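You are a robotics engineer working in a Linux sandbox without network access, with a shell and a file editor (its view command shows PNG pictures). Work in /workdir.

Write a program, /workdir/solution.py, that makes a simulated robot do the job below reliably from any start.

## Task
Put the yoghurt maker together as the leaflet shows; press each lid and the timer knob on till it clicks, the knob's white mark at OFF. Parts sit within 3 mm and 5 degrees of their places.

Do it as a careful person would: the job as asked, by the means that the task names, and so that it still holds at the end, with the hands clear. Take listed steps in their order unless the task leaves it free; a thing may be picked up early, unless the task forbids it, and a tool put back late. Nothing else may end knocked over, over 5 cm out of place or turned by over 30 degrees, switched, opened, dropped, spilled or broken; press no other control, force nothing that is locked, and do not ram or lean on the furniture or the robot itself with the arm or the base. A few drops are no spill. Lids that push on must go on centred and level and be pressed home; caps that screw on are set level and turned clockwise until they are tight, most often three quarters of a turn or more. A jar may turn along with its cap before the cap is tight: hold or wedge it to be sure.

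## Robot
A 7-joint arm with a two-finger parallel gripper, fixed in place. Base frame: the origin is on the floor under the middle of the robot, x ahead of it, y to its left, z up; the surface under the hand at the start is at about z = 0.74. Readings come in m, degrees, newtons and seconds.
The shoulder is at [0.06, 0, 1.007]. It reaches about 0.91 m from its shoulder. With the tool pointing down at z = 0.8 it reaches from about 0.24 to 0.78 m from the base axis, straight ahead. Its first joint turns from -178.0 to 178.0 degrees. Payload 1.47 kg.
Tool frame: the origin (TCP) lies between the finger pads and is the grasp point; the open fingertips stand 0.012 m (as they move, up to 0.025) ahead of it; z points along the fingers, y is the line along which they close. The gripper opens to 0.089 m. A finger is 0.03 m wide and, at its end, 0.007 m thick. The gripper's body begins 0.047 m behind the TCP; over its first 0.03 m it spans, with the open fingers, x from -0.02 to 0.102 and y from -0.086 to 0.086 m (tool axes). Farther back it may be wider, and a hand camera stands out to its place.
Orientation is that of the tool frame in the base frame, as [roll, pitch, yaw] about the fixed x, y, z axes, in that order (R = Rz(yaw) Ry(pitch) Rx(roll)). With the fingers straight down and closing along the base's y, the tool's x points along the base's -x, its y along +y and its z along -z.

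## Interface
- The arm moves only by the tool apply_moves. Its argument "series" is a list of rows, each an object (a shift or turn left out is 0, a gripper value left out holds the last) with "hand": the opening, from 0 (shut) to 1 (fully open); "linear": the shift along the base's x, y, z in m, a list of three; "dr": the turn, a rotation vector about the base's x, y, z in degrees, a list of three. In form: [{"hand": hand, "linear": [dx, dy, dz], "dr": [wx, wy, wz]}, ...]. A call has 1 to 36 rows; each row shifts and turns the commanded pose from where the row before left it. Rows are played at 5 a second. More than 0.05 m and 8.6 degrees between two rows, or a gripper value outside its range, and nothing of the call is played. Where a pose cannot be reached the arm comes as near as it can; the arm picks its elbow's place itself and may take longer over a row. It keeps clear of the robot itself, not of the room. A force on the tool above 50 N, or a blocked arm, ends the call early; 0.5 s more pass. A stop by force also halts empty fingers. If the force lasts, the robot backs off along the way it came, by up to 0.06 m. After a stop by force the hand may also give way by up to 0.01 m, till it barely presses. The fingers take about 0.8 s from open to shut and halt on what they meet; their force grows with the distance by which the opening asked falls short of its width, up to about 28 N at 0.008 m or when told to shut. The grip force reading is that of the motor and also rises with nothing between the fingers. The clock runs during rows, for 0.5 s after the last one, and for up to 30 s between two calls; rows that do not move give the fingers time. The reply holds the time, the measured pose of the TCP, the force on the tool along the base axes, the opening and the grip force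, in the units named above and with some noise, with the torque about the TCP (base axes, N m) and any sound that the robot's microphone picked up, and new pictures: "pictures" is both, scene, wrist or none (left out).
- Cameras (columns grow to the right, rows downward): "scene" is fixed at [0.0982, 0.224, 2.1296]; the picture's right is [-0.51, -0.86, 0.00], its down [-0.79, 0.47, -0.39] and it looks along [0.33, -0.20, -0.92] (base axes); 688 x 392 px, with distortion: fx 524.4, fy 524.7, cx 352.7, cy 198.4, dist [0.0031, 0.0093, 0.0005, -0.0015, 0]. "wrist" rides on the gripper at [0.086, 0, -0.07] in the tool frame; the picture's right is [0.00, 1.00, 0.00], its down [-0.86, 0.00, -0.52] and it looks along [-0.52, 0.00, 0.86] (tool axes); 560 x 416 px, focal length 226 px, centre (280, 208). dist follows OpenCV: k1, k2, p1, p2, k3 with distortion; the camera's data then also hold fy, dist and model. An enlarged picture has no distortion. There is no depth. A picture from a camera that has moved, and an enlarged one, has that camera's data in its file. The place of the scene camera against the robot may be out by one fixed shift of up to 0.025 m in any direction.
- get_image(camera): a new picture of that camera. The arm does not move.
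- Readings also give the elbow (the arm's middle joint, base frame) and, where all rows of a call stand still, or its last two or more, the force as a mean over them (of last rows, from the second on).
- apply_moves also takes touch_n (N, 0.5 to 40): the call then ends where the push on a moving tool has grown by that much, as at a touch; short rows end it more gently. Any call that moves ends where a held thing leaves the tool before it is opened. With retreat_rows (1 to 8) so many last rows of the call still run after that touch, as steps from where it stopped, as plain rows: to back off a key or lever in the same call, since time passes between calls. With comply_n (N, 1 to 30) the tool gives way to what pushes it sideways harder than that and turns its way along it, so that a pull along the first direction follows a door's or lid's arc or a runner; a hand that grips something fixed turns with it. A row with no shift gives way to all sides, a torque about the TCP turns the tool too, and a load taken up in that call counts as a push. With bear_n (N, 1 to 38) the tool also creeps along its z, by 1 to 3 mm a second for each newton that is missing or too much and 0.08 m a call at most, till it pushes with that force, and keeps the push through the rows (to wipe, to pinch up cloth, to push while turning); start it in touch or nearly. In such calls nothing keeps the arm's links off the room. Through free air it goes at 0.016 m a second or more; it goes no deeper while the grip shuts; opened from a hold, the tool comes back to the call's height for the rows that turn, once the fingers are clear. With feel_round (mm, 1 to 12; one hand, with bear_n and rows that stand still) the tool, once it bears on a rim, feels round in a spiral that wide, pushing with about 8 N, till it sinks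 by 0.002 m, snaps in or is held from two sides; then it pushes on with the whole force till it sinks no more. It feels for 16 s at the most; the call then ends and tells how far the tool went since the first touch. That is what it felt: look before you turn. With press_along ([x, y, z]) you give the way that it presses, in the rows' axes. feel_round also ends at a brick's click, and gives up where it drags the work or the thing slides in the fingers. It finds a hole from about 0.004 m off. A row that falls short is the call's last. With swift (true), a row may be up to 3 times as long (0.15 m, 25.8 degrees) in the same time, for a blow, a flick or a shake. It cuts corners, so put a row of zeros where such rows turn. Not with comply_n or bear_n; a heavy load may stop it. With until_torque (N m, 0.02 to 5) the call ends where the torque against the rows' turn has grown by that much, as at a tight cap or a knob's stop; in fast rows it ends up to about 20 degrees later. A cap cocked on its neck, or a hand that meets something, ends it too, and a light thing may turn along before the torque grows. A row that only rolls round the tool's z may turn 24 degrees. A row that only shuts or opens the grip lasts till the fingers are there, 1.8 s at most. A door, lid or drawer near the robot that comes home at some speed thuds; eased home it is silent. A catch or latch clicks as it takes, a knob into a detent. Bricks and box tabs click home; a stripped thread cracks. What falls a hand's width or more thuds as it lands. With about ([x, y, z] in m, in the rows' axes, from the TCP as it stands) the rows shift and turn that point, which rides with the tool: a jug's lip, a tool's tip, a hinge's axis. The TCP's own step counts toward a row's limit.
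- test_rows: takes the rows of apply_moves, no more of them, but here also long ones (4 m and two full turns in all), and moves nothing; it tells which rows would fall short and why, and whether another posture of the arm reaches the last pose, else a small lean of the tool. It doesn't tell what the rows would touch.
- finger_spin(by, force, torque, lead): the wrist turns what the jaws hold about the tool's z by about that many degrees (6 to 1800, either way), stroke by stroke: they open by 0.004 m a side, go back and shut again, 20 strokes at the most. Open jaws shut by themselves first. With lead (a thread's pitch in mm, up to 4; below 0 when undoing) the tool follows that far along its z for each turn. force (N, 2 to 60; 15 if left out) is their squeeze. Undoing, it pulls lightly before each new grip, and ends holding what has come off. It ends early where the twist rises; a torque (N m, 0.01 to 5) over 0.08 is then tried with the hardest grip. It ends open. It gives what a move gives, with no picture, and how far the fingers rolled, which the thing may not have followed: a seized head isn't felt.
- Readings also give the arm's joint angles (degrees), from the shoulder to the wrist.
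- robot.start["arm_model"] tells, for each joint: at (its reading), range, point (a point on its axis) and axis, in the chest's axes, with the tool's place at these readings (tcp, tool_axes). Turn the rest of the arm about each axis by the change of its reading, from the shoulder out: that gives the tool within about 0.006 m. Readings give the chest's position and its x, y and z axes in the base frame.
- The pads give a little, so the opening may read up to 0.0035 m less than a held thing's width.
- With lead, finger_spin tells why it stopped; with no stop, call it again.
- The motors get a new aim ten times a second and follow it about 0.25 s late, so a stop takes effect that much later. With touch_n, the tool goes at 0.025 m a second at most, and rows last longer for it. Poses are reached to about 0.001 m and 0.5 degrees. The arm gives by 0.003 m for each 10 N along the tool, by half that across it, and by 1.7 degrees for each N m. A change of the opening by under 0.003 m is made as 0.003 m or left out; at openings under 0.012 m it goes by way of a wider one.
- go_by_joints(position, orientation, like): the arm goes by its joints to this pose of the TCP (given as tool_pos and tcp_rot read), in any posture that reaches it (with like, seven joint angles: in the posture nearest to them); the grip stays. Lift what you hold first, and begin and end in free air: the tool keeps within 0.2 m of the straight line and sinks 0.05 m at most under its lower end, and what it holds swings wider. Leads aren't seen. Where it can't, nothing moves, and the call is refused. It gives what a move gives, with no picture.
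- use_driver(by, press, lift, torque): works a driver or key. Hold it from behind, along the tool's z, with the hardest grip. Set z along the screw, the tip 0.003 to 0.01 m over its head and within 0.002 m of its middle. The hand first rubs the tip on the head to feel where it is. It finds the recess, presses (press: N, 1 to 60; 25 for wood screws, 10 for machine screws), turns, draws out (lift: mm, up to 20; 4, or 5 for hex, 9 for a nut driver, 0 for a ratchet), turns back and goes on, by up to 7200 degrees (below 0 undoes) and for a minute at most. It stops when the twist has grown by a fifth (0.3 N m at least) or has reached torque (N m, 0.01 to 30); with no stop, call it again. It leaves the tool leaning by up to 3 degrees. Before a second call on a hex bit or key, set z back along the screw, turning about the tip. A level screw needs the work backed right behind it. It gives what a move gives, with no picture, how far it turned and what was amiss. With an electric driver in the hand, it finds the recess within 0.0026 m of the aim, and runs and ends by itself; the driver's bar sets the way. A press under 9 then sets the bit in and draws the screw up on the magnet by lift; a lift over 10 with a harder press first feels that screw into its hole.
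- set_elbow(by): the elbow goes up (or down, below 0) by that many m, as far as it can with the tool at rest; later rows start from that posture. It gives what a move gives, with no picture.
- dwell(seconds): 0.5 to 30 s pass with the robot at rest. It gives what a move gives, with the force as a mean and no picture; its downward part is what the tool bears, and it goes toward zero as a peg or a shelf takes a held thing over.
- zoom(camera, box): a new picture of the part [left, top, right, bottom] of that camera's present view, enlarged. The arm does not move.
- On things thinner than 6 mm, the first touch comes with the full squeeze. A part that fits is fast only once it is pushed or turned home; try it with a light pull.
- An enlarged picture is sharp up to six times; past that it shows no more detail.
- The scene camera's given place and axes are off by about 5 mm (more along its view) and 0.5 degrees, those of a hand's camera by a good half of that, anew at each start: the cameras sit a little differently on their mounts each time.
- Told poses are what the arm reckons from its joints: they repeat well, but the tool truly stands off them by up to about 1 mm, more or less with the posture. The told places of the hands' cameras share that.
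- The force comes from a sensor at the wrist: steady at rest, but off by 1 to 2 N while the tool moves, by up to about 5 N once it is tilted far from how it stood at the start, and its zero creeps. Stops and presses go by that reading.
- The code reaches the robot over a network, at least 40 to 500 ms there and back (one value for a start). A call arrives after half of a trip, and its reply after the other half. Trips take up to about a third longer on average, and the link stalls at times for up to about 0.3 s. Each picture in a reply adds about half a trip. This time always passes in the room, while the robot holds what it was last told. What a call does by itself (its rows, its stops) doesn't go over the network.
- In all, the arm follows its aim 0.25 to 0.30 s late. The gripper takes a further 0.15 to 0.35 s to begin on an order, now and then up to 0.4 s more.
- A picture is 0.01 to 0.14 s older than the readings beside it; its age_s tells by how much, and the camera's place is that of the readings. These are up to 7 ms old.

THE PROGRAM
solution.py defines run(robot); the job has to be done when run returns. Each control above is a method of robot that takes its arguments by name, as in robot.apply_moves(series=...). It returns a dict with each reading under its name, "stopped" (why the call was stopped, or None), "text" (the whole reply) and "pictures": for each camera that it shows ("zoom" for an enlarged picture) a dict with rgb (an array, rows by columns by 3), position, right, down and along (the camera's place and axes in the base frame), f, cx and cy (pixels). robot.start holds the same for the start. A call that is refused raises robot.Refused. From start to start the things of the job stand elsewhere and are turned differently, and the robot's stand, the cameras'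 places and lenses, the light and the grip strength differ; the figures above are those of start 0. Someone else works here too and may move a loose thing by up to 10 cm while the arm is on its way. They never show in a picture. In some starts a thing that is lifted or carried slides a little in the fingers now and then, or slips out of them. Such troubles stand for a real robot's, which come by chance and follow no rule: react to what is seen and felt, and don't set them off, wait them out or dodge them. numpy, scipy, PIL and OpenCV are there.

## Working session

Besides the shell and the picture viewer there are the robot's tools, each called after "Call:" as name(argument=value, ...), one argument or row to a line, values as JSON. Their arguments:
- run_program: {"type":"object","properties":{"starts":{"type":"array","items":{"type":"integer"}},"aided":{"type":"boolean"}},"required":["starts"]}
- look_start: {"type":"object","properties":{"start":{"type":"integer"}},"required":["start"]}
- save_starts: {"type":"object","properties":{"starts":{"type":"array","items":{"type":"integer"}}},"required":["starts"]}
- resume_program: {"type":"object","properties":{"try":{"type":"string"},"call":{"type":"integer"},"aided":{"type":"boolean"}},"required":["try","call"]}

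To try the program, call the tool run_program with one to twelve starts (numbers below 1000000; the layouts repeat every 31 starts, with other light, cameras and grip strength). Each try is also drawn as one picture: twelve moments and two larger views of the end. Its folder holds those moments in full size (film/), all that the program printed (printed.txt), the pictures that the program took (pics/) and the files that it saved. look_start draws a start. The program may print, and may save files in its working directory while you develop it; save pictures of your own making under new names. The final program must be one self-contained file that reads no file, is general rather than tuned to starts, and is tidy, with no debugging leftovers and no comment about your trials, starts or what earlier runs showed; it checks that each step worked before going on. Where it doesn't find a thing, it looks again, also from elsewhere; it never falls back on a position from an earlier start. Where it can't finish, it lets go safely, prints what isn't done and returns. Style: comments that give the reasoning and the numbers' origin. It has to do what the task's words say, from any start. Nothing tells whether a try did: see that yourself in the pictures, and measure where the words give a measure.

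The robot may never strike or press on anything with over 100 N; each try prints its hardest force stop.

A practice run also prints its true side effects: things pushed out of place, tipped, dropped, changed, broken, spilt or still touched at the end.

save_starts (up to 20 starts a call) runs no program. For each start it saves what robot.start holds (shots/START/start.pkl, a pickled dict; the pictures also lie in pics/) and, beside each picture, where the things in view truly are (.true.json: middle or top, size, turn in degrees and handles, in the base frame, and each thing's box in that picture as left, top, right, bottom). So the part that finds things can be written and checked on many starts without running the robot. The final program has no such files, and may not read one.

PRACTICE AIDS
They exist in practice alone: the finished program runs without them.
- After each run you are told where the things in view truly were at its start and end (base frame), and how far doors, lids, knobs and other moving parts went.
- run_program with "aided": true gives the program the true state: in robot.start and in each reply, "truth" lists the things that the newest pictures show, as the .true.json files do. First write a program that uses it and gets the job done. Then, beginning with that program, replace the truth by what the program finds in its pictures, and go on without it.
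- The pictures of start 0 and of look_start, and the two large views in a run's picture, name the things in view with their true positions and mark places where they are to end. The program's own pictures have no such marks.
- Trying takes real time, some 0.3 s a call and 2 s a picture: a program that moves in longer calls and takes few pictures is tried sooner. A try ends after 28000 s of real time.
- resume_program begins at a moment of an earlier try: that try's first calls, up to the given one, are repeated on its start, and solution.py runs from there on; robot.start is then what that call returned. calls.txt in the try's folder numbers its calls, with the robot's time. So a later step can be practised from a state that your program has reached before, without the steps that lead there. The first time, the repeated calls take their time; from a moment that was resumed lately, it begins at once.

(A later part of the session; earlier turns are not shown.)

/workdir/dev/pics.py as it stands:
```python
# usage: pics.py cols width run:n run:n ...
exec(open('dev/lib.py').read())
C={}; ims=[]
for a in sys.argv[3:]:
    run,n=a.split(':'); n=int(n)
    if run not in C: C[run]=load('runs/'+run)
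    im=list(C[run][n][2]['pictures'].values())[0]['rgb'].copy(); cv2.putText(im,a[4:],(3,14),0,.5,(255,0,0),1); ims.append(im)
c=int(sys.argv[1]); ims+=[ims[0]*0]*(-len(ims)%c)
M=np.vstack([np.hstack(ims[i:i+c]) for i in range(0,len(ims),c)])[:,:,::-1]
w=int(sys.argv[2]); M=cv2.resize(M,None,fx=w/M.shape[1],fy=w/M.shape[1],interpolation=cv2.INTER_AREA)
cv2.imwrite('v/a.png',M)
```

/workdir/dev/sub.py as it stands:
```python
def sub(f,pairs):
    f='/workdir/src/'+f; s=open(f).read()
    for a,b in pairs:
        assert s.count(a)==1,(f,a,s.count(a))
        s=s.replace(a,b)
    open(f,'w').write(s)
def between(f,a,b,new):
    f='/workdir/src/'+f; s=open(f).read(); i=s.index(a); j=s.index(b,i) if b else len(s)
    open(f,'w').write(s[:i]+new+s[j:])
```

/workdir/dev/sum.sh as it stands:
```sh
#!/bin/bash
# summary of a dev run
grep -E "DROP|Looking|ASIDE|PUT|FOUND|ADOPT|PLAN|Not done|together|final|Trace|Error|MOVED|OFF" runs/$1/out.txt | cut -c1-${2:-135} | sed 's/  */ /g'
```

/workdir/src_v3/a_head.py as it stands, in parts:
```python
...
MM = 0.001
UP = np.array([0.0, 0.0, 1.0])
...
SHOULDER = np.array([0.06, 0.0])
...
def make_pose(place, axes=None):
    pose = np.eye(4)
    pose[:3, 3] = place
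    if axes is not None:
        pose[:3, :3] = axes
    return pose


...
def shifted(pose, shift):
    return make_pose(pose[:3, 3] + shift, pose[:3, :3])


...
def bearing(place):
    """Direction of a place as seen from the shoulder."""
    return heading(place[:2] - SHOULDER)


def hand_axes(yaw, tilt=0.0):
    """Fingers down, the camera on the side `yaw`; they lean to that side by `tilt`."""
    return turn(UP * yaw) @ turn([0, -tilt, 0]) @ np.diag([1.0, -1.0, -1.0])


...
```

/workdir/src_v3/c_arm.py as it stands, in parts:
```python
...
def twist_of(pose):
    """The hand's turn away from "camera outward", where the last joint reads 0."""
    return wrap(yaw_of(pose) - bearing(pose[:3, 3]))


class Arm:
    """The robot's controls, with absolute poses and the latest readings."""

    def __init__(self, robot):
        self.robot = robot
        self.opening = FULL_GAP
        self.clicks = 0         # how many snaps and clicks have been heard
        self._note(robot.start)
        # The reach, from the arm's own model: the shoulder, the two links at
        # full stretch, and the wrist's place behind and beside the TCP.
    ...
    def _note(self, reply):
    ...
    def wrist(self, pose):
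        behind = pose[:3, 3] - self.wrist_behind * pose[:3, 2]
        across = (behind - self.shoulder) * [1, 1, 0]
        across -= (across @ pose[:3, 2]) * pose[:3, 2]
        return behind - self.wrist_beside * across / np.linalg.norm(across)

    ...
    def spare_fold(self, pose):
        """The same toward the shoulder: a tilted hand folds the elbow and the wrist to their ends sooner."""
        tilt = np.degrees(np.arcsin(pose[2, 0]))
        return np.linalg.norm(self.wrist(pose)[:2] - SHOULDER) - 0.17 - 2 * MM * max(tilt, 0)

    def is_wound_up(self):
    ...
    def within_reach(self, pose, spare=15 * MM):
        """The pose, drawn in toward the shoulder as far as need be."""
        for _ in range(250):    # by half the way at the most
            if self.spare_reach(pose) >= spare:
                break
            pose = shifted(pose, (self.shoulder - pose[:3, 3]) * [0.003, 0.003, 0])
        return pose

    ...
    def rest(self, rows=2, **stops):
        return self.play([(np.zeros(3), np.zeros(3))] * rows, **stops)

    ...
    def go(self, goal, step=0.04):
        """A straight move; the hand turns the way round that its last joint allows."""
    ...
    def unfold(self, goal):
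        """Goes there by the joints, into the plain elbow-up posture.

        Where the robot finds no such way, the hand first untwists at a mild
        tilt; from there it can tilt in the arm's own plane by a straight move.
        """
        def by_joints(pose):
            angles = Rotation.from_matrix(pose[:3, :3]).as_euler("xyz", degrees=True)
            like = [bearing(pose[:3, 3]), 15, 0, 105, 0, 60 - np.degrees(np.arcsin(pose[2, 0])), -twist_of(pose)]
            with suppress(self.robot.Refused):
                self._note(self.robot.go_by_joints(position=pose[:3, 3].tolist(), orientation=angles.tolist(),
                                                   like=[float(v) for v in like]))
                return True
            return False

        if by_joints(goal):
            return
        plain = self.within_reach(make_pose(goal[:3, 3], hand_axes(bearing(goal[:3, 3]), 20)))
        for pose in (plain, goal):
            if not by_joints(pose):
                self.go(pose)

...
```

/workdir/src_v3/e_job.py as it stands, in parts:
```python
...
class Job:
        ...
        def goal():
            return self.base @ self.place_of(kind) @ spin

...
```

Call:
run_program(
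  starts=[33,36,38,39,44,45],
  aided=true,
)

```text
start 33: the program ran to its end; ended at 516 s after 375 calls; force stops 0; side effects: none; picture: runs/022_start33/film.png
truly, at the start (base frame, m): yoghurt maker base middle [0.601, 0.03, 0.773], turned -92.0 degrees; green jar rack middle [0.691, -0.236, 0.78], turned -75.0 degrees; glass yoghurt jar middle [0.465, -0.179, 0.775], turned 149.0 degrees; glass yoghurt jar middle [0.351, -0.304, 0.775], turned 144.0 degrees; glass yoghurt jar middle [0.361, -0.399, 0.775], turned -124.0 degrees; glass yoghurt jar middle [0.52, -0.335, 0.775], turned -126.0 degrees; glass yoghurt jar middle [0.688, -0.484, 0.775], turned -88.0 degrees; clear dome cover middle [0.678, 0.321, 0.789], turned 0.0 degrees; yellow jar lid middle [0.355, 0.09, 0.747], turned 124.0 degrees; yellow jar lid middle [0.417, 0.224, 0.747], turned 121.0 degrees; yellow jar lid middle [0.366, 0.367, 0.747], turned -32.0 degrees; yellow jar lid middle [0.505, 0.367, 0.747], turned -27.0 degrees; yellow jar lid middle [0.758, 0.495, 0.747], turned -109.0 degrees; black timer knob middle [0.407, -0.028, 0.749], turned -157.0 degrees
truly, at the end (base frame, m): yoghurt maker base middle [0.601, 0.03, 0.773], turned -92.0 degrees; green jar rack middle [0.628, 0.029, 0.814], turned -20.0 degrees; glass yoghurt jar middle [0.678, -0.009, 0.809], turned 137.0 degrees; glass yoghurt jar middle [0.47, -0.315, 0.775], turned -106.0 degrees; glass yoghurt jar middle [0.681, 0.064, 0.809], turned -26.0 degrees; glass yoghurt jar middle [0.607, -0.03, 0.809], turned -78.0 degrees; glass yoghurt jar middle [0.688, -0.484, 0.775], turned -88.0 degrees; clear dome cover middle [0.678, 0.321, 0.789], turned 0.0 degrees; yellow jar lid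 middle [0.355, 0.09, 0.747], turned 124.0 degrees; yellow jar lid middle [0.417, 0.224, 0.747], turned 121.0 degrees; yellow jar lid middle [0.366, 0.367, 0.747], turned -32.0 degrees; yellow jar lid middle [0.505, 0.367, 0.747], turned -27.0 degrees; yellow jar lid middle [0.758, 0.495, 0.747], turned -109.0 degrees; black timer knob middle [0.407, -0.028, 0.749], turned -157.0 degrees

start 36: the program ran to its end; ended at 1886 s after 962 calls; force stops 0; side effects: ym dial on the floor; picture: runs/022_start36/film.png
truly, at the start (base frame, m): yoghurt maker base middle [0.603, 0.02, 0.773], turned -90.0 degrees; green jar rack middle [0.693, -0.233, 0.78], turned -77.0 degrees; glass yoghurt jar middle [0.345, 0.007, 0.775], turned -142.0 degrees; glass yoghurt jar middle [0.524, -0.312, 0.775], turned -84.0 degrees; glass yoghurt jar middle [0.428, -0.215, 0.775], turned -78.0 degrees; glass yoghurt jar middle [0.407, -0.302, 0.775], turned 42.0 degrees; glass yoghurt jar middle [0.65, -0.44, 0.775], turned -49.0 degrees; clear dome cover middle [0.703, 0.273, 0.789], turned -92.0 degrees; yellow jar lid middle [0.413, 0.213, 0.747], turned -96.0 degrees; yellow jar lid middle [0.52, 0.242, 0.747], turned -91.0 degrees; yellow jar lid middle [0.526, 0.327, 0.747], turned -115.0 degrees; yellow jar lid middle [0.422, 0.447, 0.747], turned 22.0 degrees; yellow jar lid middle [0.698, 0.492, 0.747], turned 147.0 degrees; black timer knob middle [0.428, 0.071, 0.749], turned 96.0 degrees
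truly, at the end (base frame, m): yoghurt maker base middle [0.603, 0.02, 0.773], turned -90.0 degrees; green jar rack middle [0.63, 0.02, 0.814], turned -90.0 degrees; glass yoghurt jar middle [0.68, -0.017, 0.809], turned -177.0 degrees; glass yoghurt jar middle [0.611, 0.081, 0.809], turned -114.0 degrees; glass yoghurt jar middle [0.681, 0.057, 0.809], turned 13.0 degrees; glass yoghurt jar middle [0.61, -0.039, 0.809], turned 142.0 degrees; glass yoghurt jar middle [0.567, 0.021, 0.809], turned -14.0 degrees; clear dome cover middle [0.629, 0.02, 0.847], turned -113.0 degrees; yellow jar lid middle [0.68, -0.017, 0.84], turned -23.0 degrees; yellow jar lid middle [0.681, 0.057, 0.84], turned -16.0 degrees; yellow jar lid middle [0.61, -0.039, 0.84], turned 120.0 degrees; yellow jar lid middle [0.611, 0.081, 0.84], turned -18.0 degrees; yellow jar lid middle [0.567, 0.021, 0.84], turned -169.0 degrees; leaflet middle [0.929, 0.02, 0.873], turned -90.0 degrees

start 38: the program ran to its end; ended at 1822 s after 959 calls; force stops 0; side effects: none; picture: runs/022_start38/film.png
truly, at the start (base frame, m): yoghurt maker base middle [0.603, 0.02, 0.773], turned -90.0 degrees; green jar rack middle [0.666, -0.242, 0.78], turned -87.0 degrees; glass yoghurt jar middle [0.344, -0.063, 0.775], turned 31.0 degrees; glass yoghurt jar middle [0.303, -0.206, 0.775], turned 117.0 degrees; glass yoghurt jar middle [0.479, -0.25, 0.775], turned -116.0 degrees; glass yoghurt jar middle [0.389, -0.402, 0.775], turned -105.0 degrees; glass yoghurt jar middle [0.527, -0.432, 0.775], turned 77.0 degrees; clear dome cover middle [0.705, 0.263, 0.789], turned -92.0 degrees; yellow jar lid middle [0.42, 0.223, 0.747], turned -89.0 degrees; yellow jar lid middle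 [0.52, 0.227, 0.747], turned -144.0 degrees; yellow jar lid middle [0.461, 0.357, 0.747], turned -148.0 degrees; yellow jar lid middle [0.466, 0.495, 0.747], turned -166.0 degrees; yellow jar lid middle [0.677, 0.437, 0.747], turned -17.0 degrees; black timer knob middle [0.483, -0.18, 0.749], turned 173.0 degrees
truly, at the end (base frame, m): yoghurt maker base middle [0.603, 0.02, 0.773], turned -90.0 degrees; green jar rack middle [0.631, 0.02, 0.814], turned -18.0 degrees; glass yoghurt jar middle [0.611, 0.08, 0.809], turned 62.0 degrees; glass yoghurt jar middle [0.681, -0.017, 0.809], turned 122.0 degrees; glass yoghurt jar middle [0.681, 0.056, 0.809], turned -36.0 degrees; glass yoghurt jar middle [0.567, 0.02, 0.809], turned 104.0 degrees; glass yoghurt jar middle [0.611, -0.04, 0.809], turned 177.0 degrees; clear dome cover middle [0.63, 0.02, 0.847], turned -112.0 degrees; yellow jar lid middle [0.681, -0.017, 0.84], turned -124.0 degrees; yellow jar lid middle [0.611, -0.04, 0.84], turned 94.0 degrees; yellow jar lid middle [0.681, 0.056, 0.84], turned 127.0 degrees; yellow jar lid middle [0.611, 0.08, 0.84], turned 151.0 degrees; yellow jar lid middle [0.567, 0.02, 0.84], turned -16.0 degrees; black timer knob middle [0.495, 0.02, 0.786], turned -91.0 degrees

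start 39: the program ran to its end; ended at 1976 s after 1251 calls; force stops 0; side effects: none; picture: runs/022_start39/film.png
truly, at the start (base frame, m): yoghurt maker base middle [0.602, -0.08, 0.773], turned -90.0 degrees; green jar rack middle [0.606, -0.334, 0.78], turned -85.0 degrees; glass yoghurt jar middle [0.393, -0.11, 0.775], turned -17.0 degrees; glass yoghurt jar middle [0.377, -0.219, 0.775], turned -142.0 degrees; glass yoghurt jar middle [0.376, -0.314, 0.775], turned -55.0 degrees; glass yoghurt jar middle [0.447, -0.466, 0.775], turned -131.0 degrees; glass yoghurt jar middle [0.688, -0.562, 0.775], turned 123.0 degrees; clear dome cover middle [0.678, 0.196, 0.789], turned -88.0 degrees; yellow jar lid middle [0.465, 0.094, 0.747], turned -92.0 degrees; yellow jar lid middle [0.492, 0.206, 0.747], turned -111.0 degrees; yellow jar lid middle [0.392, 0.262, 0.747], turned 161.0 degrees; yellow jar lid middle [0.575, 0.381, 0.747], turned -171.0 degrees; yellow jar lid middle [0.817, 0.405, 0.747], turned 47.0 degrees; black timer knob middle [0.397, 0.05, 0.749], turned -73.0 degrees
truly, at the end (base frame, m): yoghurt maker base middle [0.603, -0.08, 0.773], turned -90.0 degrees; green jar rack middle [0.63, -0.081, 0.814], turned -90.0 degrees; glass yoghurt jar middle [0.681, -0.118, 0.809], turned 114.0 degrees; glass yoghurt jar middle [0.681, -0.044, 0.809], turned -57.0 degrees; glass yoghurt jar middle [0.61, -0.14, 0.809], turned 141.0 degrees; glass yoghurt jar middle [0.61, -0.02, 0.809], turned -138.0 degrees; glass yoghurt jar middle [0.567, -0.081, 0.809], turned -129.0 degrees; clear dome cover middle [0.631, -0.08, 0.847], turned -109.0 degrees; yellow jar lid middle [0.681, -0.044, 0.84], turned 46.0 degrees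; yellow jar lid middle [0.567, -0.081, 0.84], turned 110.0 degrees; yellow jar lid middle [0.681, -0.118, 0.84], turned 116.0 degrees; yellow jar lid middle [0.61, -0.14, 0.84], turned 124.0 degrees; yellow jar lid middle [0.61, -0.02, 0.84], turned -26.0 degrees; black timer knob middle [0.495, -0.08, 0.786], turned -89.0 degrees

start 44: the program ran to its end; ended at 1772 s after 1048 calls; force stops 0; side effects: none; picture: runs/022_start44/film.png
truly, at the start (base frame, m): yoghurt maker base middle [0.672, -0.042, 0.773], turned -91.0 degrees; green jar rack middle [0.758, -0.32, 0.78], turned -4.0 degrees; glass yoghurt jar middle [0.474, -0.092, 0.775], turned -53.0 degrees; glass yoghurt jar middle [0.564, -0.43, 0.775], turned -180.0 degrees; glass yoghurt jar middle [0.711, -0.499, 0.775], turned 161.0 degrees; glass yoghurt jar middle [0.379, -0.252, 0.775], turned 69.0 degrees; glass yoghurt jar middle [0.584, -0.344, 0.775], turned -150.0 degrees; clear dome cover middle [0.724, 0.221, 0.789], turned -89.0 degrees; yellow jar lid middle [0.478, 0.144, 0.747], turned -95.0 degrees; yellow jar lid middle [0.559, 0.234, 0.747], turned -101.0 degrees; yellow jar lid middle [0.331, 0.203, 0.747], turned 1.0 degrees; yellow jar lid middle [0.47, 0.377, 0.747], turned 179.0 degrees; yellow jar lid middle [0.691, 0.444, 0.747], turned 177.0 degrees; black timer knob middle [0.56, -0.19, 0.749], turned -131.0 degrees
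truly, at the end (base frame, m): yoghurt maker base middle [0.672, -0.042, 0.773], turned -91.0 degrees; green jar rack middle [0.699, -0.042, 0.814], turned 48.0 degrees; glass yoghurt jar middle [0.636, -0.036, 0.809], turned -56.0 degrees; glass yoghurt jar middle [0.673, -0.1, 0.809], turned -85.0 degrees; glass yoghurt jar middle [0.686, 0.02, 0.809], turned 112.0 degrees; glass yoghurt jar middle [0.745, -0.085, 0.809], turned 27.0 degrees; glass yoghurt jar middle [0.753, -0.011, 0.809], turned -54.0 degrees; clear dome cover middle [0.508, -0.316, 0.789], turned 51.0 degrees; yellow jar lid middle [0.753, -0.011, 0.84], turned -81.0 degrees; yellow jar lid middle [0.69, -0.024, 0.825], turned -135.0 degrees; yellow jar lid middle [0.745, -0.085, 0.84], turned -45.0 degrees; yellow jar lid middle [0.673, -0.1, 0.84], turned 114.0 degrees; yellow jar lid middle [0.691, 0.444, 0.747], turned 177.0 degrees; black timer knob middle [0.527, 0.355, 0.749], turned -64.0 degrees

start 45: the program ran to its end; ended at 1444 s after 878 calls; force stops 0; side effects: none; picture: runs/022_start45/film.png
truly, at the start (base frame, m): yoghurt maker base middle [0.642, 0.022, 0.773], turned -89.0 degrees; green jar rack middle [0.69, -0.22, 0.78], turned -75.0 degrees; glass yoghurt jar middle [0.515, -0.232, 0.775], turned 113.0 degrees; glass yoghurt jar middle [0.415, -0.328, 0.775], turned 18.0 degrees; glass yoghurt jar middle [0.509, -0.149, 0.775], turned 76.0 degrees; glass yoghurt jar middle [0.605, -0.431, 0.775], turned 9.0 degrees; glass yoghurt jar middle [0.767, -0.446, 0.775], turned 69.0 degrees; clear dome cover middle [0.684, 0.254, 0.789], turned -90.0 degrees; yellow jar lid middle [0.423, 0.078, 0.747], turned -84.0 degrees; yellow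 jar lid middle [0.457, 0.216, 0.747], turned -34.0 degrees; yellow jar lid middle [0.367, 0.316, 0.747], turned -154.0 degrees; yellow jar lid middle [0.562, 0.421, 0.747], turned -126.0 degrees; yellow jar lid middle [0.762, 0.429, 0.747], turned -121.0 degrees; black timer knob middle [0.363, -0.081, 0.749], turned 98.0 degrees
truly, at the end (base frame, m): yoghurt maker base middle [0.642, 0.022, 0.773], turned -89.0 degrees; green jar rack middle [0.671, 0.022, 0.814], turned -162.0 degrees; glass yoghurt jar middle [0.721, 0.06, 0.809], turned -113.0 degrees; glass yoghurt jar middle [0.721, -0.015, 0.809], turned 23.0 degrees; glass yoghurt jar middle [0.651, -0.038, 0.809], turned 163.0 degrees; glass yoghurt jar middle [0.65, 0.082, 0.809], turned -35.0 degrees; glass yoghurt jar middle [0.608, 0.022, 0.809], turned 100.0 degrees; clear dome cover middle [0.67, 0.022, 0.847], turned -110.0 degrees; yellow jar lid middle [0.721, -0.015, 0.84], turned -100.0 degrees; yellow jar lid middle [0.651, -0.038, 0.84], turned -28.0 degrees; yellow jar lid middle [0.721, 0.06, 0.84], turned -159.0 degrees; yellow jar lid middle [0.65, 0.082, 0.84], turned -150.0 degrees; yellow jar lid middle [0.608, 0.022, 0.84], turned -165.0 degrees; black timer knob middle [0.535, 0.021, 0.786], turned -90.0 degrees
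```

```bash
cd /workdir; dev/sum.sh 022_start33 150 | tail -32; grep -c REFUSED runs/022_*/log.txt
```

```text
Looking again: a move ended early (out of reach).
[247] MOVED IN HAND [-0.3 0.11 -0.46]
[247] PUT jar [ 0.44 -0.15] 0.22 30.0 0.01
Looking again: a move ended early (out of reach).
[256] PUT jar [ 0.44 -0.17] 0.22 30.0 0.01
Looking again: a move ended early (out of reach).
[265] PUT jar [ 0.51 -0.21] 0.22 30.0 0.0
Looking again: a move ended early (out of reach).
[274] MOVED IN HAND [ 0.36 -0.26 0.37]
[274] PUT jar [ 0.44 -0.21] 1.85 30.0 0.04
Looking again: a move ended early (out of reach).
[283] PUT jar [ 0.49 -0.23] 1.85 30.0 0.03
Looking again: a move ended early (out of reach).
[292] PUT jar [ 0.51 -0.21] 1.85 30.0 0.03
Looking again: a move ended early (out of reach).
[301] MOVED IN HAND [-0.53 0.12 -0.41]
[301] PUT jar [ 0.46 -0.3 ] 0.0 29.98 0.02
Looking again: a move ended early (out of reach).
[310] PUT jar [ 0.46 -0.17] 0.0 29.98 0.02
Looking again: a move ended early (out of reach).
[319] PUT jar [ 0.49 -0.25] 0.0 29.98 0.02
Looking again: a move ended early (out of reach).
[328] PUT jar [ 0.49 -0.17] 0.0 29.98 0.02
Looking again: a move ended early (out of reach).
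[337] PUT jar [ 0.55 -0.21] 0.0 29.98 0.02
Looking again: a move ended early (out of reach).
[346] MOVED IN HAND [ 0.45 -0.04 0.64]
[346] PUT jar [ 0.53 -0.23] 2.28 30.0 0.02
[355] PUT jar [ 0.49 -0.25] 2.28 30.0 0.02
[364] TRUTH OFF [ 0.95 0.76 -1.87] 25 27
[364] PUT jar [ 0.45 -0.3 ] 2.28 30.0 0.03
Not done: 2 x jar not in place; 5 x lid not in place; 1 x dome not in place; 1 x knob not in place.
runs/022_start33/log.txt:69
runs/022_start36/log.txt:0
runs/022_start38/log.txt:2
runs/022_start39/log.txt:1
runs/022_start44/log.txt:0
runs/022_start45/log.txt:2
```

```bash
cd /workdir; dev/sum.sh 022_start33 150 | head -24; n=$(grep -n -m1 "a move ended early" runs/022_start33/out.txt | cut -d: -f1); sed -n "$((n-6)),$((n+2))p" runs/022_start33/out.txt | cut -c1-160
```

```text
[23] PLAN rack [ 0.69 -0.24] 0.0 -30.0
[55] PLAN jar [ 0.35 -0.3 ] 0.0 0.0
[72] === DROP jar flip [ 0.61 -0.23 0.92]
Looking again: injected.
[83] PLAN jar [ 0.47 -0.18] 0.0 0.0
[106] PLAN jar [ 0.36 -0.4 ] 0.0 0.0
[129] PLAN jar [ 0.52 -0.33] 0.0 45.0
[158] FOUND jar [ 567.76 -283.18 766.94] lean 90.0 err [-1.76 -0.82 0.06] true tilt 91
[158] ASIDE jar [ 0.6 -0.28 0.77] 90.0 tilt 60.0 twist 33.69 0.05
[166] TRUTH OFF [-2.04 -0.51 -1.36] 91 90
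[166] PUT jar [ 0.47 -0.3 ] 0.0 30.0 0.0
Looking again: a move ended early (out of reach).
[175] MOVED IN HAND [-2.42 -0.04 -1. ]
[175] PUT jar [ 0.49 -0.32] 0.85 30.0 0.0
Looking again: a move ended early (out of reach).
[184] PUT jar [ 0.44 -0.19] 0.85 30.0 0.01
Looking again: a move ended early (out of reach).
[193] PUT jar [ 0.51 -0.3 ] 0.85 30.0 0.0
Looking again: a move ended early (out of reach).
[202] PUT jar [ 0.51 -0.23] 0.85 30.0 0.0
Looking again: a move ended early (out of reach).
[211] PUT jar [ 0.44 -0.36] 0.85 30.0 0.0
Looking again: a move ended early (out of reach).
[220] PUT jar [ 0.47 -0.32] 0.85 30.0 0.0
[158] FOUND jar [ 567.76 -283.18  766.94] lean 90.0 err [-1.76 -0.82  0.06] true tilt 91
[158] ASIDE jar [ 0.6  -0.28  0.77] 90.0 tilt 60.0 twist 33.69 0.05
[164] held [ 0. -0.  0.] 54.0
[166] hold jar 2.89 [-0.   -0.44  0.  ] 0.72 54.0
[166]   TRUTH OFF [-2.04 -0.51 -1.36] 91 90
[166] PUT jar [ 0.47 -0.3 ] 0.0 30.0 0.0
Looking again: a move ended early (out of reach).
[175] hold jar 2.99 [-0.    0.85  0.  ] 0.89 54.0
[175] MOVED IN HAND [-2.42 -0.04 -1.  ]
```

```bash
cd /workdir; sed -n '/^159 /,/^185 /p' runs/022_start33/log.txt | sed 's/F=\[[^]]*\]//' | cut -c1-420
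```

```text
159 apply {'n': 2, 'd': [0.0, 0.0, 60.0], 'h': 68.0} t=276.1 p=[0.4803, -0.3353, 1.034]  gap=0.068 q=[-48, 6, -2, 104, 31, 67, -29] 
160 go_by {'position': [0.5506779981340502, -0.28425898200076344, 0.9690151096901063], 'orientation': [-179.9999999999998, -59.999999999999986, 3.609213595147768], 'like': [-30.084518657323805, 15.0, 0.0, 105.0, 0.0, -2.1316282072803006e-14, -33.69373225247156]} t=279.9 p=[0.55, -0.2845, 0.9692]  gap=0.068 q=[-33, 24, -24, 118, -83, -55, 49] 
161 apply {'n': 3, 'd': [0.7, 0.2, -60.2], 'h': 68.0} t=281.4 p=[0.5514, -0.2843, 0.9093]  gap=0.068 q=[-34, 31, -22, 121, -74, -58, 38] 
162 apply {'touch_n': 5, 'n': 16, 'd': [0.0, 0.0, -79.1], 'h': 68.0} t=285.4 p=[0.5513, -0.2839, 0.8307]  gap=0.068 q=[-35, 43, -19, 121, -64, -62, 26] 
163 apply {'touch_n': 5, 'n': 11, 'd': [-0.0, 0.0, -52.8], 'h': 68.0} t=288.4 p=[0.5514, -0.2841, 0.7781]  gap=0.068 q=[-35, 52, -19, 118, -59, -65, 20] 
164 apply {'n': 1, 'd': [0.0, 0.0, 0.0], 'h': 44.0} t=290.0 p=[0.5515, -0.2838, 0.7783]  gap=0.054 q=[-35, 52, -19, 118, -59, -65, 20] mean force: [0.78, -2.41, 0.73]
165 apply {'n': 7, 'd': [0.0, 0.0, 131.9], 'h': 44.0} t=292.2 p=[0.551, -0.2834, 0.9095]  gap=0.054 q=[-34, 31, -22, 121, -74, -57, 38] 
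166 zoom
167 apply {'n': 3, 'd': [0.0, 0.0, 60.0], 'h': 44.0} t=294.6 p=[0.5515, -0.2845, 0.9698]  gap=0.054 q=[-34, 24, -23, 117, -84, -55, 50] 
168 REFUSED go_by_joints {'position': [0.47320934438508494, -0.301999915896259, 0.9841388970228742], 'orientation': [180.0, 29.999999999988237, -36.16173228761314], 'like': [-36.16173228761315, 15.0, 0.0, 105.0, 0.0, 89.99999999998822, -0.0]} it found no way there; nothing moved
169 REFUSED go_by_joints {'position': [0.47320934438508494, -0.301999915896259, 0.9841388970228742], 'orientation': [180.0, -20.000000000000004, -36.16173228761315], 'like': [-36.16173228761315, 15.0, 0.0, 105.0, 0.0, 40.00000000000001, -0.0]} it found no way there; nothing moved
170 apply {'n': 10, 'd': [-78.3, -17.5, 14.3], 'h': 44.0} t=298.0 p=[0.4731, -0.3013, 0.9845]  gap=0.054 q=[2, 28, -57, 89, -148, -58, 156] 
171 REFUSED go_by_joints {'position': [0.47320934438508494, -0.301999915896259, 0.9841388970228742], 'orientation': [180.0, 29.999999999988237, -36.16173228761314], 'like': [-36.16173228761315, 15.0, 0.0, 105.0, 0.0, 89.99999999998822, -0.0]} it found no way there; nothing moved
172 apply {'n': 9, 'd': [0.1, -0.7, -0.4], 'h': 44.0} t=300.0 p=[0.473, -0.3015, 0.9839]  gap=0.054 q=[-24, 53, -40, 43, -150, -95, 166] out of reach, approached as far as the arm can: row 5 (row 5: joint 6 at its end (1 is at the shoulder); short by 0.0 m and 5.0 degrees)
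173 apply {'n': 5, 'd': [0.2, -0.5, -59.8], 'h': 44.0} t=301.0 p=[0.4735, -0.3016, 0.982]  gap=0.054 q=[-29, 53, -25, 40, -161, -94, 172] out of reach, approached as far as the arm can: row 1 (row 1: joint 6 at its end (1 is at the shoulder); short by 0.006 m and 3.0 degrees)
174 apply {'n': 2, 'd': [0.0, 0.0, 0.0], 'h': 44.0} t=302.2 p=[0.4732, -0.3019, 0.9824]  gap=0.054 q=[-29, 52, -25, 40, -161, -94, 172] mean force: [-0.49, 0.13, -0.78]
175 zoom
176 apply {'n': 2, 'd': [0.0, 0.0, 60.0], 'h': 44.0} t=304.5 p=[0.472, -0.3006, 0.9918]  gap=0.054 q=[-31, 52, -17, 38, -168, -95, 175] out of reach, approached as far as the arm can: row 1 (row 1: joint 6, 7 at its end (1 is at the shoulder); short by 0.021 m and 0.0 degrees)
177 REFUSED go_by_joints {'position': [0.48804337298882366, -0.3185713440394964, 0.9824607483908954], 'orientation': [180.0, 29.999999999999993, -36.65409535365608], 'like': [-36.658472071108875, 15.0, 0.0, 105.0, 0.0, 90.0, -0.004376717452799994]} it found no way there; nothing moved
178 REFUSED go_by_joints {'position': [0.48804337298882366, -0.3185713440394964, 0.9824607483908954], 'orientation': [180.0, -19.99999999999999, -36.65847207110887], 'like': [-36.658472071108875, 15.0, 0.0, 105.0, 0.0, 40.0, -0.0]} it found no way there; nothing moved
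179 apply {'n': 5, 'd': [16.0, -18.0, -9.3], 'h': 44.0} t=306.8 p=[0.4874, -0.3188, 0.9823]  gap=0.054 q=[-16, 27, -32, 80, -160, -57, 166] 
180 REFUSED go_by_joints {'position': [0.48804337298882366, -0.3185713440394964, 0.9824607483908954], 'orientation': [180.0, 29.999999999999993, -36.65409535365608], 'like': [-36.658472071108875, 15.0, 0.0, 105.0, 0.0, 90.0, -0.004376717452799994]} it found no way there; nothing moved
181 apply {'n': 9, 'd': [0.6, 0.2, 0.2], 'h': 44.0} t=309.0 p=[0.4874, -0.3183, 0.982]  gap=0.054 q=[-32, 57, -22, 30, -161, -95, 174] out of reach, approached as far as the arm can: row 5 (row 5: joint 6, 7 at its end (1 is at the shoulder); short by 0.001 m and 6.0 degrees)
182 apply {'n': 6, 'd': [8.4, -6.1, -59.5], 'h': 44.0} t=310.0 p=[0.4872, -0.3169, 0.9805]  gap=0.054 q=[-32, 58, -23, 28, -161, -96, 174] out of reach, approached as far as the arm can: row 1 (row 1: joint 6, 7 at its end (1 is at the shoulder); short by 0.005 m and 3.0 degrees)
183 apply {'n': 2, 'd': [0.0, 0.0, 0.0], 'h': 44.0} t=311.2 p=[0.4871, -0.3173, 0.9808]  gap=0.054 q=[-32, 58, -23, 28, -161, -96, 174] mean force: [-0.3, -0.05, -0.77]
184 zoom
185 apply {'n': 2, 'd': [0.0, 0.0, 60.0], 'h': 44.0} t=313.2 p=[0.4862, -0.3168, 0.9848]  gap=0.054 q=[-31, 56, -23, 32, -162, -94, 174] out of reach, approached as far as the arm can: row 1 (row 1: joint 6, 7 at its end (1 is at the shoulder); short by 0.026 m and 0.0 degrees)
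```

```bash
cd /workdir; for s in 38 39 45; do grep -B1 -A2 REFUSED runs/022_start$s/log.txt | sed -E "s/F=\[[^]]*\]//; s/([0-9]\.[0-9]{3})[0-9]+/\1/g; s/'(position|orientation|like)': //g" | cut -c1-230; echo; done
```

```text
337 apply {'n': 3, 'd': [0.0, 0.0, 60.0], 'h': 44.0} t=643.6 p=[0.275, -0.473, 0.973]  gap=0.053 q=[-92, 16, 17, 98, 23, 76, 65] 
338 REFUSED go_by_joints {[0.537, -0.329, 0.975], [180.0, -61.999, -34.652], [-34.652, 15.0, 0.0, 105.0, 0.0, -1.999, -0.0]} it found no way there; nothing moved
339 go_by {[0.537, -0.329, 0.975], [180.0, -20.000, -34.652], [-34.652, 15.0, 0.0, 105.0, 0.0, 40.0, -0.0]} t=647.2 p=[0.536, -0.330, 0.976]  gap=0.053 q=[-36, 8, 1, 113, -1, 39, 1] 
340 go_by {[0.537, -0.329, 0.975], [180.0, -61.999, -34.652], [-34.652, 15.0, 0.0, 105.0, 0.0, -1.999, -0.0]} t=650.6 p=[0.536, -0.33, 0.976]  gap=0.053 q=[-30, 8, -5, 143, -1, -34, 2] 
--
872 apply {'n': 5, 'd': [-98.0, -46.1, 60.0], 'h': 18.0} t=1645.0 p=[0.620, 0.264, 1.004]  gap=0.028 q=[34, 20, -1, 91, -29, 61, -100] 
873 REFUSED go_by_joints {[0.465, 0.315, 1.003], [180.0, -62.120, -8.693], [37.926, 15.0, 0.0, 105.0, 0.0, -2.120, 46.620]} it found no way there; nothing moved
874 go_by {[0.465, 0.315, 1.003], [180.0, -20.000, 37.926], [37.926, 15.0, 0.0, 105.0, 0.0, 40.0, -0.0]} t=1648.4 p=[0.465, 0.315, 1.003]  gap=0.028 q=[37, -6, 1, 125, 0, 42, 0] 
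875 go_by {[0.465, 0.315, 1.003], [180.0, -62.120, -8.693], [37.926, 15.0, 0.0, 105.0, 0.0, -2.120, 46.620]} t=1651.7 p=[0.465, 0.315, 1.003]  gap=0.028 q=[-25, -22, 73, 135, -65, 34, 112] 

348 apply {'n': 3, 'd': [0.0, 0.0, 60.0], 'h': 44.0} t=543.4 p=[0.472, -0.387, 0.973]  gap=0.053 q=[-63, 26, 12, 84, 22, 80, 66] 
349 REFUSED go_by_joints {[0.516, -0.350, 0.974], [180.0, -62.000, -37.491], [-37.491, 15.0, 0.0, 105.0, 0.0, -2.000, -0.0]} it found no way there; nothing moved
350 go_by {[0.516, -0.350, 0.974], [180.0, -19.999, -37.491], [-37.491, 15.0, 0.0, 105.0, 0.0, 40.0, -0.0]} t=545.6 p=[0.516, -0.349, 0.973]  gap=0.053 q=[-38, 7, 0, 115, 0, 39, 0] 
351 go_by {[0.516, -0.350, 0.974], [180.0, -62.000, -37.491], [-37.491, 15.0, 0.0, 105.0, 0.0, -2.000, -0.0]} t=547.9 p=[0.516, -0.350, 0.974]  gap=0.053 q=[-38, 8, 1, 144, 0, -34, 0] 

188 apply {'n': 2, 'd': [0.0, 0.0, 60.0], 'h': 44.0} t=308.2 p=[0.562, -0.196, 0.975]  gap=0.053 q=[-36, 12, 4, 105, 30, 65, 80] 
189 REFUSED go_by_joints {[0.577, -0.227, 0.975], [180.0, -62.000, -23.691], [-23.691, 15.0, 0.0, 105.0, 0.0, -2.000, -0.0]} it found no way there; nothing moved
190 go_by {[0.577, -0.227, 0.975], [180.0, -19.999, -23.691], [-23.691, 15.0, 0.0, 105.0, 0.0, 40.0, -0.0]} t=310.8 p=[0.577, -0.227, 0.974]  gap=0.053 q=[-27, 5, 4, 116, 0, 39, 0] 
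191 go_by {[0.577, -0.227, 0.975], [180.0, -62.000, -23.691], [-23.691, 15.0, 0.0, 105.0, 0.0, -2.000, -0.0]} t=313.1 p=[0.577, -0.227, 0.974]  gap=0.053 q=[-22, 6, -2, 146, -1, -34, 1] 
--
246 apply {'n': 3, 'd': [0.0, 0.0, 60.0], 'h': 44.0} t=412.3 p=[0.384, -0.456, 0.975]  gap=0.054 q=[-46, 2, -12, 122, 28, 33, 107] 
247 REFUSED go_by_joints {[0.556, -0.288, 0.975], [180.0, -61.973, -30.130], [-30.111, 15.0, 0.0, 105.0, 0.0, -1.973, 0.019]} it found no way there; nothing moved
248 go_by {[0.556, -0.288, 0.975], [180.0, -20.000, -30.111], [-30.111, 15.0, 0.0, 105.0, 0.0, 40.0, -0.0]} t=415.4 p=[0.556, -0.288, 0.976]  gap=0.054 q=[-35, 6, 5, 115, -1, 39, 0] 
249 go_by {[0.556, -0.288, 0.975], [180.0, -61.973, -30.130], [-30.111, 15.0, 0.0, 105.0, 0.0, -1.973, 0.019]} t=417.7 p=[0.556, -0.288, 0.976]  gap=0.054 q=[-25, 8, -6, 144, -2, -34, 2] 
```

```bash
cd /workdir; cat src/a_head.py src/c_arm.py > solution.py; cat >> solution.py <<'EOF'
def run(robot):
    arm=Arm(robot); arm.opening=0.044; arm.rest(); print(arm.joints, arm.pose[:3,3])
    def bj(pose,like=True):
        angles = Rotation.from_matrix(pose[:3, :3]).as_euler("xyz", degrees=True)
        lk = [bearing(pose[:3, 3]), 15, 0, 105, 0, 60 - np.degrees(np.arcsin(pose[2, 0])), -twist_of(pose)]
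        k={'like':[float(v) for v in lk]} if like is True else ({'like':like} if like else {})
        try: arm._note(robot.go_by_joints(position=pose[:3,3].tolist(),orientation=angles.tolist(),**k)); print('ok',np.round(arm.joints),arm.pose[:3,3]); return True
        except robot.Refused as e: print('refused',e); return False
    start=arm.pose; q0=[float(v) for v in arm.joints]
    for dz in (0.05,0.1,0.15,0.2):
        p=np.array([0.473,-0.302,0.984+dz]); print('dz',dz)
        if bj(make_pose(p,hand_axes(bearing(p),20))): break
    print('back'); bj(shifted(start,UP*0.0),q0) or bj(shifted(start,UP*0.06),q0)
    print('straight untwist')
    arm.go(make_pose(arm.pose[:3,3],hand_axes(bearing(arm.pose[:3,3]),60))); print(np.round(arm.joints))
    p=np.array([0.473,-0.302,0.984]); arm.go(make_pose(p,hand_axes(bearing(p),20))); print(np.round(arm.joints))
    arm.go(make_pose(p,hand_axes(bearing(p),-30))); print(np.round(arm.joints))
EOF
grep -n "" runs/022_start33/calls.txt | sed -n '165,170p' | cut -c1-120
```

```text
165:165 292.2 s apply_moves
166:166 292.5 s zoom
167:167 294.6 s apply_moves
168:168 298.0 s apply_moves
169:169 300.0 s apply_moves
170:170 301.0 s apply_moves
```

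Call:
resume_program(
  try="022_start33",
  call=167,
)

```text
start 33: the program ran to its end; ended at 305 s after 9 calls; force stops 0; side effects: ym jar1 is still touched; picture: runs/023_start33/film.png
truly, at the start (base frame, m): yoghurt maker base middle [0.601, 0.03, 0.773], turned -92.0 degrees; green jar rack middle [0.691, -0.236, 0.78], turned -75.0 degrees; glass yoghurt jar middle [0.465, -0.179, 0.775], turned 149.0 degrees; glass yoghurt jar middle [0.351, -0.304, 0.775], turned 144.0 degrees; glass yoghurt jar middle [0.361, -0.399, 0.775], turned -124.0 degrees; glass yoghurt jar middle [0.52, -0.335, 0.775], turned -126.0 degrees; glass yoghurt jar middle [0.688, -0.484, 0.775], turned -88.0 degrees; clear dome cover middle [0.678, 0.321, 0.789], turned 0.0 degrees; yellow jar lid middle [0.355, 0.09, 0.747], turned 124.0 degrees; yellow jar lid middle [0.417, 0.224, 0.747], turned 121.0 degrees; yellow jar lid middle [0.366, 0.367, 0.747], turned -32.0 degrees; yellow jar lid middle [0.505, 0.367, 0.747], turned -27.0 degrees; yellow jar lid middle [0.758, 0.495, 0.747], turned -109.0 degrees; black timer knob middle [0.407, -0.028, 0.749], turned -157.0 degrees
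truly, at the end (base frame, m): yoghurt maker base middle [0.601, 0.03, 0.773], turned -92.0 degrees; green jar rack middle [0.628, 0.029, 0.814], turned -20.0 degrees; glass yoghurt jar middle [0.678, -0.009, 0.809], turned 137.0 degrees; glass yoghurt jar middle [0.464, -0.295, 0.969], turned -100.0 degrees; glass yoghurt jar middle [0.681, 0.064, 0.809], turned -26.0 degrees; glass yoghurt jar middle [0.607, -0.03, 0.809], turned -78.0 degrees; glass yoghurt jar middle [0.688, -0.484, 0.775], turned -88.0 degrees; clear dome cover middle [0.678, 0.321, 0.789], turned 0.0 degrees; yellow jar lid middle [0.355, 0.09, 0.747], turned 124.0 degrees; yellow jar lid middle [0.417, 0.224, 0.747], turned 121.0 degrees; yellow jar lid middle [0.366, 0.367, 0.747], turned -32.0 degrees; yellow jar lid middle [0.505, 0.367, 0.747], turned -27.0 degrees; yellow jar lid middle [0.758, 0.495, 0.747], turned -109.0 degrees; black timer knob middle [0.407, -0.028, 0.749], turned -157.0 degrees
[-33.5, 23.6, -23.4, 117.3, -83.5, -54.7, 49.7] [ 0.5513 -0.2845  0.9695]
dz 0.05
refused it found no way there; nothing moved
dz 0.1
refused it found no way there; nothing moved
dz 0.15
refused it found no way there; nothing moved
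dz 0.2
refused it found no way there; nothing moved
back
ok [-34.  24. -23. 117. -84. -55.  50.] [ 0.5513 -0.2845  0.9695]
straight untwist
[ -7.   7. -25. 145.  -6. -32.   7.]
[-44.  -6.   8. 127.   1.  38.  -1.]
[-40.  37.   7.  61.  -3. 112.   2.]
```

```bash
cd /workdir; python3 - <<'EOF'
exec(open('/workdir/dev/sub.py').read())
sub('c_arm.py',[('''        Where the robot finds no such way, the hand first untwists at a mild
        tilt; from there it can tilt in the arm's own plane by a straight move.
''','''        Where the robot finds no such way, it goes by way of an untwisted hand,
        which can also tilt by a straight move, in the arm's own plane.
'''),('''            like = [bearing(pose[:3, 3]), 15, 0, 105, 0, 60 - np.degrees(np.arcsin(pose[2, 0])), -twist_of(pose)]
''','''            like = [bearing(pose[:3, 3]), 15, 0, 105, 0, 60 - tilt_of(pose), -twist_of(pose)]
'''),('''        plain = self.within_reach(make_pose(goal[:3, 3], hand_axes(bearing(goal[:3, 3]), 20)))
        for pose in (plain, goal):
''','''        if self.joints[5] < 0:      # a wrist that is bent back has to untwist before it straightens
            self.go(untwisted(self.pose, tilt_of(self.pose)))
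        for pose in (self.within_reach(untwisted(goal, 20)), goal):
'''),('''class Arm:
''','''def tilt_of(pose):
    return np.degrees(np.arcsin(pose[2, 0]))


def untwisted(pose, tilt):
    return make_pose(pose[:3, 3], hand_axes(bearing(pose[:3, 3]), tilt))


class Arm:
'''),('''        tilt = np.degrees(np.arcsin(pose[2, 0]))
        return np.linalg.norm(self.wrist(pose)[:2] - SHOULDER) - 0.17 - 2 * MM * max(tilt, 0)
''','''        return np.linalg.norm(self.wrist(pose)[:2] - SHOULDER) - 0.17 - 2 * MM * max(tilt_of(pose), 0)
''')])
EOF
for s in 36 44; do echo == $s; dev/sum.sh 022_start$s 130 | grep -v "PLAN\|MOVED\|TRUTH" | tail -42; done
```

```text
== 36
Looking again: the knob is not where it was seen.
[602] FOUND knob None
Looking again: the knob is not where it was seen.
[622] FOUND knob None
Looking again: the knob is not where it was seen.
[641] FOUND knob None
[649] FOUND knob None
Looking again: the knob is not where it was seen.
[668] FOUND knob None
[676] FOUND knob None
Looking again: the knob is not where it was seen.
[696] FOUND knob None
Looking again: the knob is not where it was seen.
[716] FOUND knob None
Looking again: the knob is not where it was seen.
[735] FOUND knob None
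[743] FOUND knob None
Looking again: the knob is not where it was seen.
[762] FOUND knob None
[770] FOUND knob None
Looking again: the knob is not where it was seen.
[790] FOUND knob None
Looking again: the knob is not where it was seen.
[810] FOUND knob None
Looking again: the knob is not where it was seen.
[829] FOUND knob None
[837] FOUND knob None
Looking again: the knob is not where it was seen.
[856] FOUND knob None
[864] FOUND knob None
Looking again: the knob is not where it was seen.
[884] FOUND knob None
Looking again: the knob is not where it was seen.
[904] FOUND knob None
Looking again: the knob is not where it was seen.
[923] FOUND knob None
[931] FOUND knob None
Looking again: the knob is not where it was seen.
[950] FOUND knob None
[958] FOUND knob None
Looking again: the knob is not where it was seen.
Not done: 1 x knob not in place.
== 44
[703] FOUND lid [688.95 -24.59 825.73] lean 89.96 err [ 1.05 0.59 -0.73] true tilt 90
[709] FOUND lid [689.07 -24.8 826.14] lean 90.12 err [ 0.93 0.8 -1.14] true tilt 90
[711] ASIDE knob [0.49 0.08 0.74] 0.0 tilt 0.0 twist -32.66 0.03
[720] PUT knob [0.55 0.15] 0.05 0.02 0.0
[734] FOUND lid [689.02 -24.86 825.88] lean 90.04 err [ 0.98 0.86 -0.88] true tilt 90
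[736] ASIDE knob [0.55 0.14 0.74] 0.0 tilt 0.0 twist -39.72 0.03
[745] PUT knob [0.49 0.21] 0.25 0.16 -0.0
[759] FOUND lid [688.98 -25.01 825.8 ] lean 90.08 err [ 1.02 1.01 -0.8 ] true tilt 90
[761] ASIDE knob [0.49 0.21 0.74] 0.0 tilt 4.0 twist -109.97 0.03
[772] PUT knob [0.53 0.36] 0.05 3.94 -0.02
[786] FOUND lid [688.92 -25.06 825.48] lean 90.03 err [ 1.08 1.06 -0.48] true tilt 90
[788] ASIDE dome [ 0.49 -0.4 0.74] 0.0 tilt 8.0 twist -6.7 0.03
[797] PUT dome [ 0.49 -0.38] 0.14 8.11 -0.0
[811] FOUND lid [688.77 -24.95 825.54] lean 90.05 err [ 1.23 0.95 -0.54] true tilt 90
[815] ASIDE dome [ 0.49 -0.38 0.74] 0.0 tilt 24.0 twist -9.88 0.03
Looking again: the part slipped out of the fingers.
[842] FOUND lid [689.01 -24.64 825.83] lean 90.03 err [ 0.99 0.64 -0.83] true tilt 90
[848] FOUND lid [689.01 -24.72 825.65] lean 90.05 err [ 0.99 0.72 -0.65] true tilt 90
[850] ASIDE dome [ 0.46 -0.39 0.74] 0.0 tilt 8.0 twist -6.16 0.03
[859] PUT dome [ 0.51 -0.38] 0.0 7.86 -0.0
[873] FOUND lid [688.97 -24.59 825.82] lean 90.02 err [ 1.03 0.59 -0.82] true tilt 90
[875] ASIDE dome [ 0.51 -0.38 0.74] 0.0 tilt 4.0 twist 30.23 0.03
[884] PUT dome [ 0.49 -0.36] 0.15 4.12 -0.0
[898] FOUND lid [688.97 -24.86 826.05] lean 90.0 err [ 1.03 0.86 -1.05] true tilt 90
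[900] ASIDE dome [ 0.49 -0.36 0.74] 0.0 tilt 0.0 twist 108.58 0.03
[909] PUT dome [ 0.51 -0.38] 0.11 0.24 -0.0
[923] FOUND lid [689.01 -24.92 825.71] lean 90.04 err [ 0.99 0.92 -0.71] true tilt 90
[925] ASIDE dome [ 0.51 -0.38 0.74] 0.0 tilt 0.0 twist 118.89 0.03
[934] PUT dome [ 0.49 -0.4 ] 0.3 0.13 -0.01
[948] FOUND lid [688.85 -24.91 825.92] lean 89.96 err [ 1.15 0.91 -0.92] true tilt 90
[950] ASIDE dome [ 0.49 -0.4 0.74] 0.0 tilt 8.0 twist -69.43 0.03
[959] PUT dome [ 0.49 -0.4 ] 0.05 7.9 -0.0
[973] FOUND lid [688.82 -25.17 825.47] lean 90.03 err [ 1.18 1.17 -0.47] true tilt 90
[977] ASIDE dome [ 0.49 -0.4 0.74] 0.0 tilt 4.0 twist -0.02 0.03
[986] PUT dome [ 0.55 -0.34] 0.2 4.2 -0.01
[1000] FOUND lid [688.97 -24.8 826.25] lean 90.03 err [ 1.03 0.8 -1.25] true tilt 90
[1002] ASIDE dome [ 0.55 -0.34 0.74] 0.0 tilt 4.0 twist -90.01 0.03
[1011] PUT dome [ 0.53 -0.34] 0.12 4.34 -0.0
[1025] FOUND lid [689.05 -24.85 826.35] lean 90.09 err [ 0.95 0.85 -1.35] true tilt 90
[1027] ASIDE dome [ 0.53 -0.34 0.74] 0.0 tilt 0.0 twist 59.95 0.03
[1036] PUT dome [ 0.51 -0.32] 0.24 0.07 -0.01
Not done: 2 x lid not in place; 1 x dome not in place; 1 x knob not in place.
```

```bash
cd /workdir; for d in runs/01[2-9]* runs/020* runs/022*; do [ -f $d/out.txt ] && echo "$(basename $d) lifts=$(grep -c '\] held' $d/out.txt) slips=$(grep -cE 'slipped out|has left the' $d/out.txt) $(grep -B3 -E 'slipped out|has left the' $d/out.txt | grep -oE '\] (held|hold [a-z]+|touch|base|rack|PUT|dial)' | tr -d ']\n' | cut -c1-90)"; done; python3 dev/pics.py 3 1500 022_start44:699 022_start44:701 022_start44:703
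```

```text
012_start0 lifts=30 slips=3  held held held
012_start13 lifts=20 slips=1  held
012_start3 lifts=16 slips=2  held PUT hold lid
012_start9 lifts=20 slips=0 
013_start1 lifts=13 slips=0 
013_start10 lifts=15 slips=0 
013_start2 lifts=16 slips=0 
013_start4 lifts=18 slips=2  held held
013_start5 lifts=14 slips=0 
013_start6 lifts=14 slips=1  held
013_start7 lifts=13 slips=0 
013_start8 lifts=15 slips=0 
014_start1 lifts=1 slips=0 
014_start10 lifts=1 slips=0 
014_start13 lifts=1 slips=0 
014_start6 lifts=1 slips=0 
015_start10 lifts=1 slips=0 
015_start13 lifts=1 slips=0 
015_start6 lifts=1 slips=0 
016_start10 lifts=1 slips=0 
016_start13 lifts=1 slips=0 
016_start6 lifts=1 slips=0 
017_start11 lifts=18 slips=0 
017_start12 lifts=21 slips=2  held PUT hold dome
017_start14 lifts=25 slips=1  held
017_start15 lifts=19 slips=0 
018_start10 lifts=1 slips=0 
018_start13 lifts=1 slips=0 
018_start15 lifts=1 slips=0 
019_start13 lifts=1 slips=0 
019_start44 lifts=1 slips=0 
020_start33 lifts=6 slips=0 
020_start35 lifts=16 slips=1  held
020_start36 lifts=24 slips=0 
020_start38 lifts=7 slips=0 
020_start39 lifts=9 slips=1  held
020_start41 lifts=22 slips=1  hold knob
020_start44 lifts=8 slips=1  held
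020_start45 lifts=26 slips=1  held
022_start33 lifts=6 slips=0 
022_start36 lifts=16 slips=0 
022_start38 lifts=30 slips=0 
022_start39 lifts=28 slips=2  held hold knob
022_start44 lifts=34 slips=2  held held
022_start45 lifts=29 slips=2  PUT hold knob PUT
```

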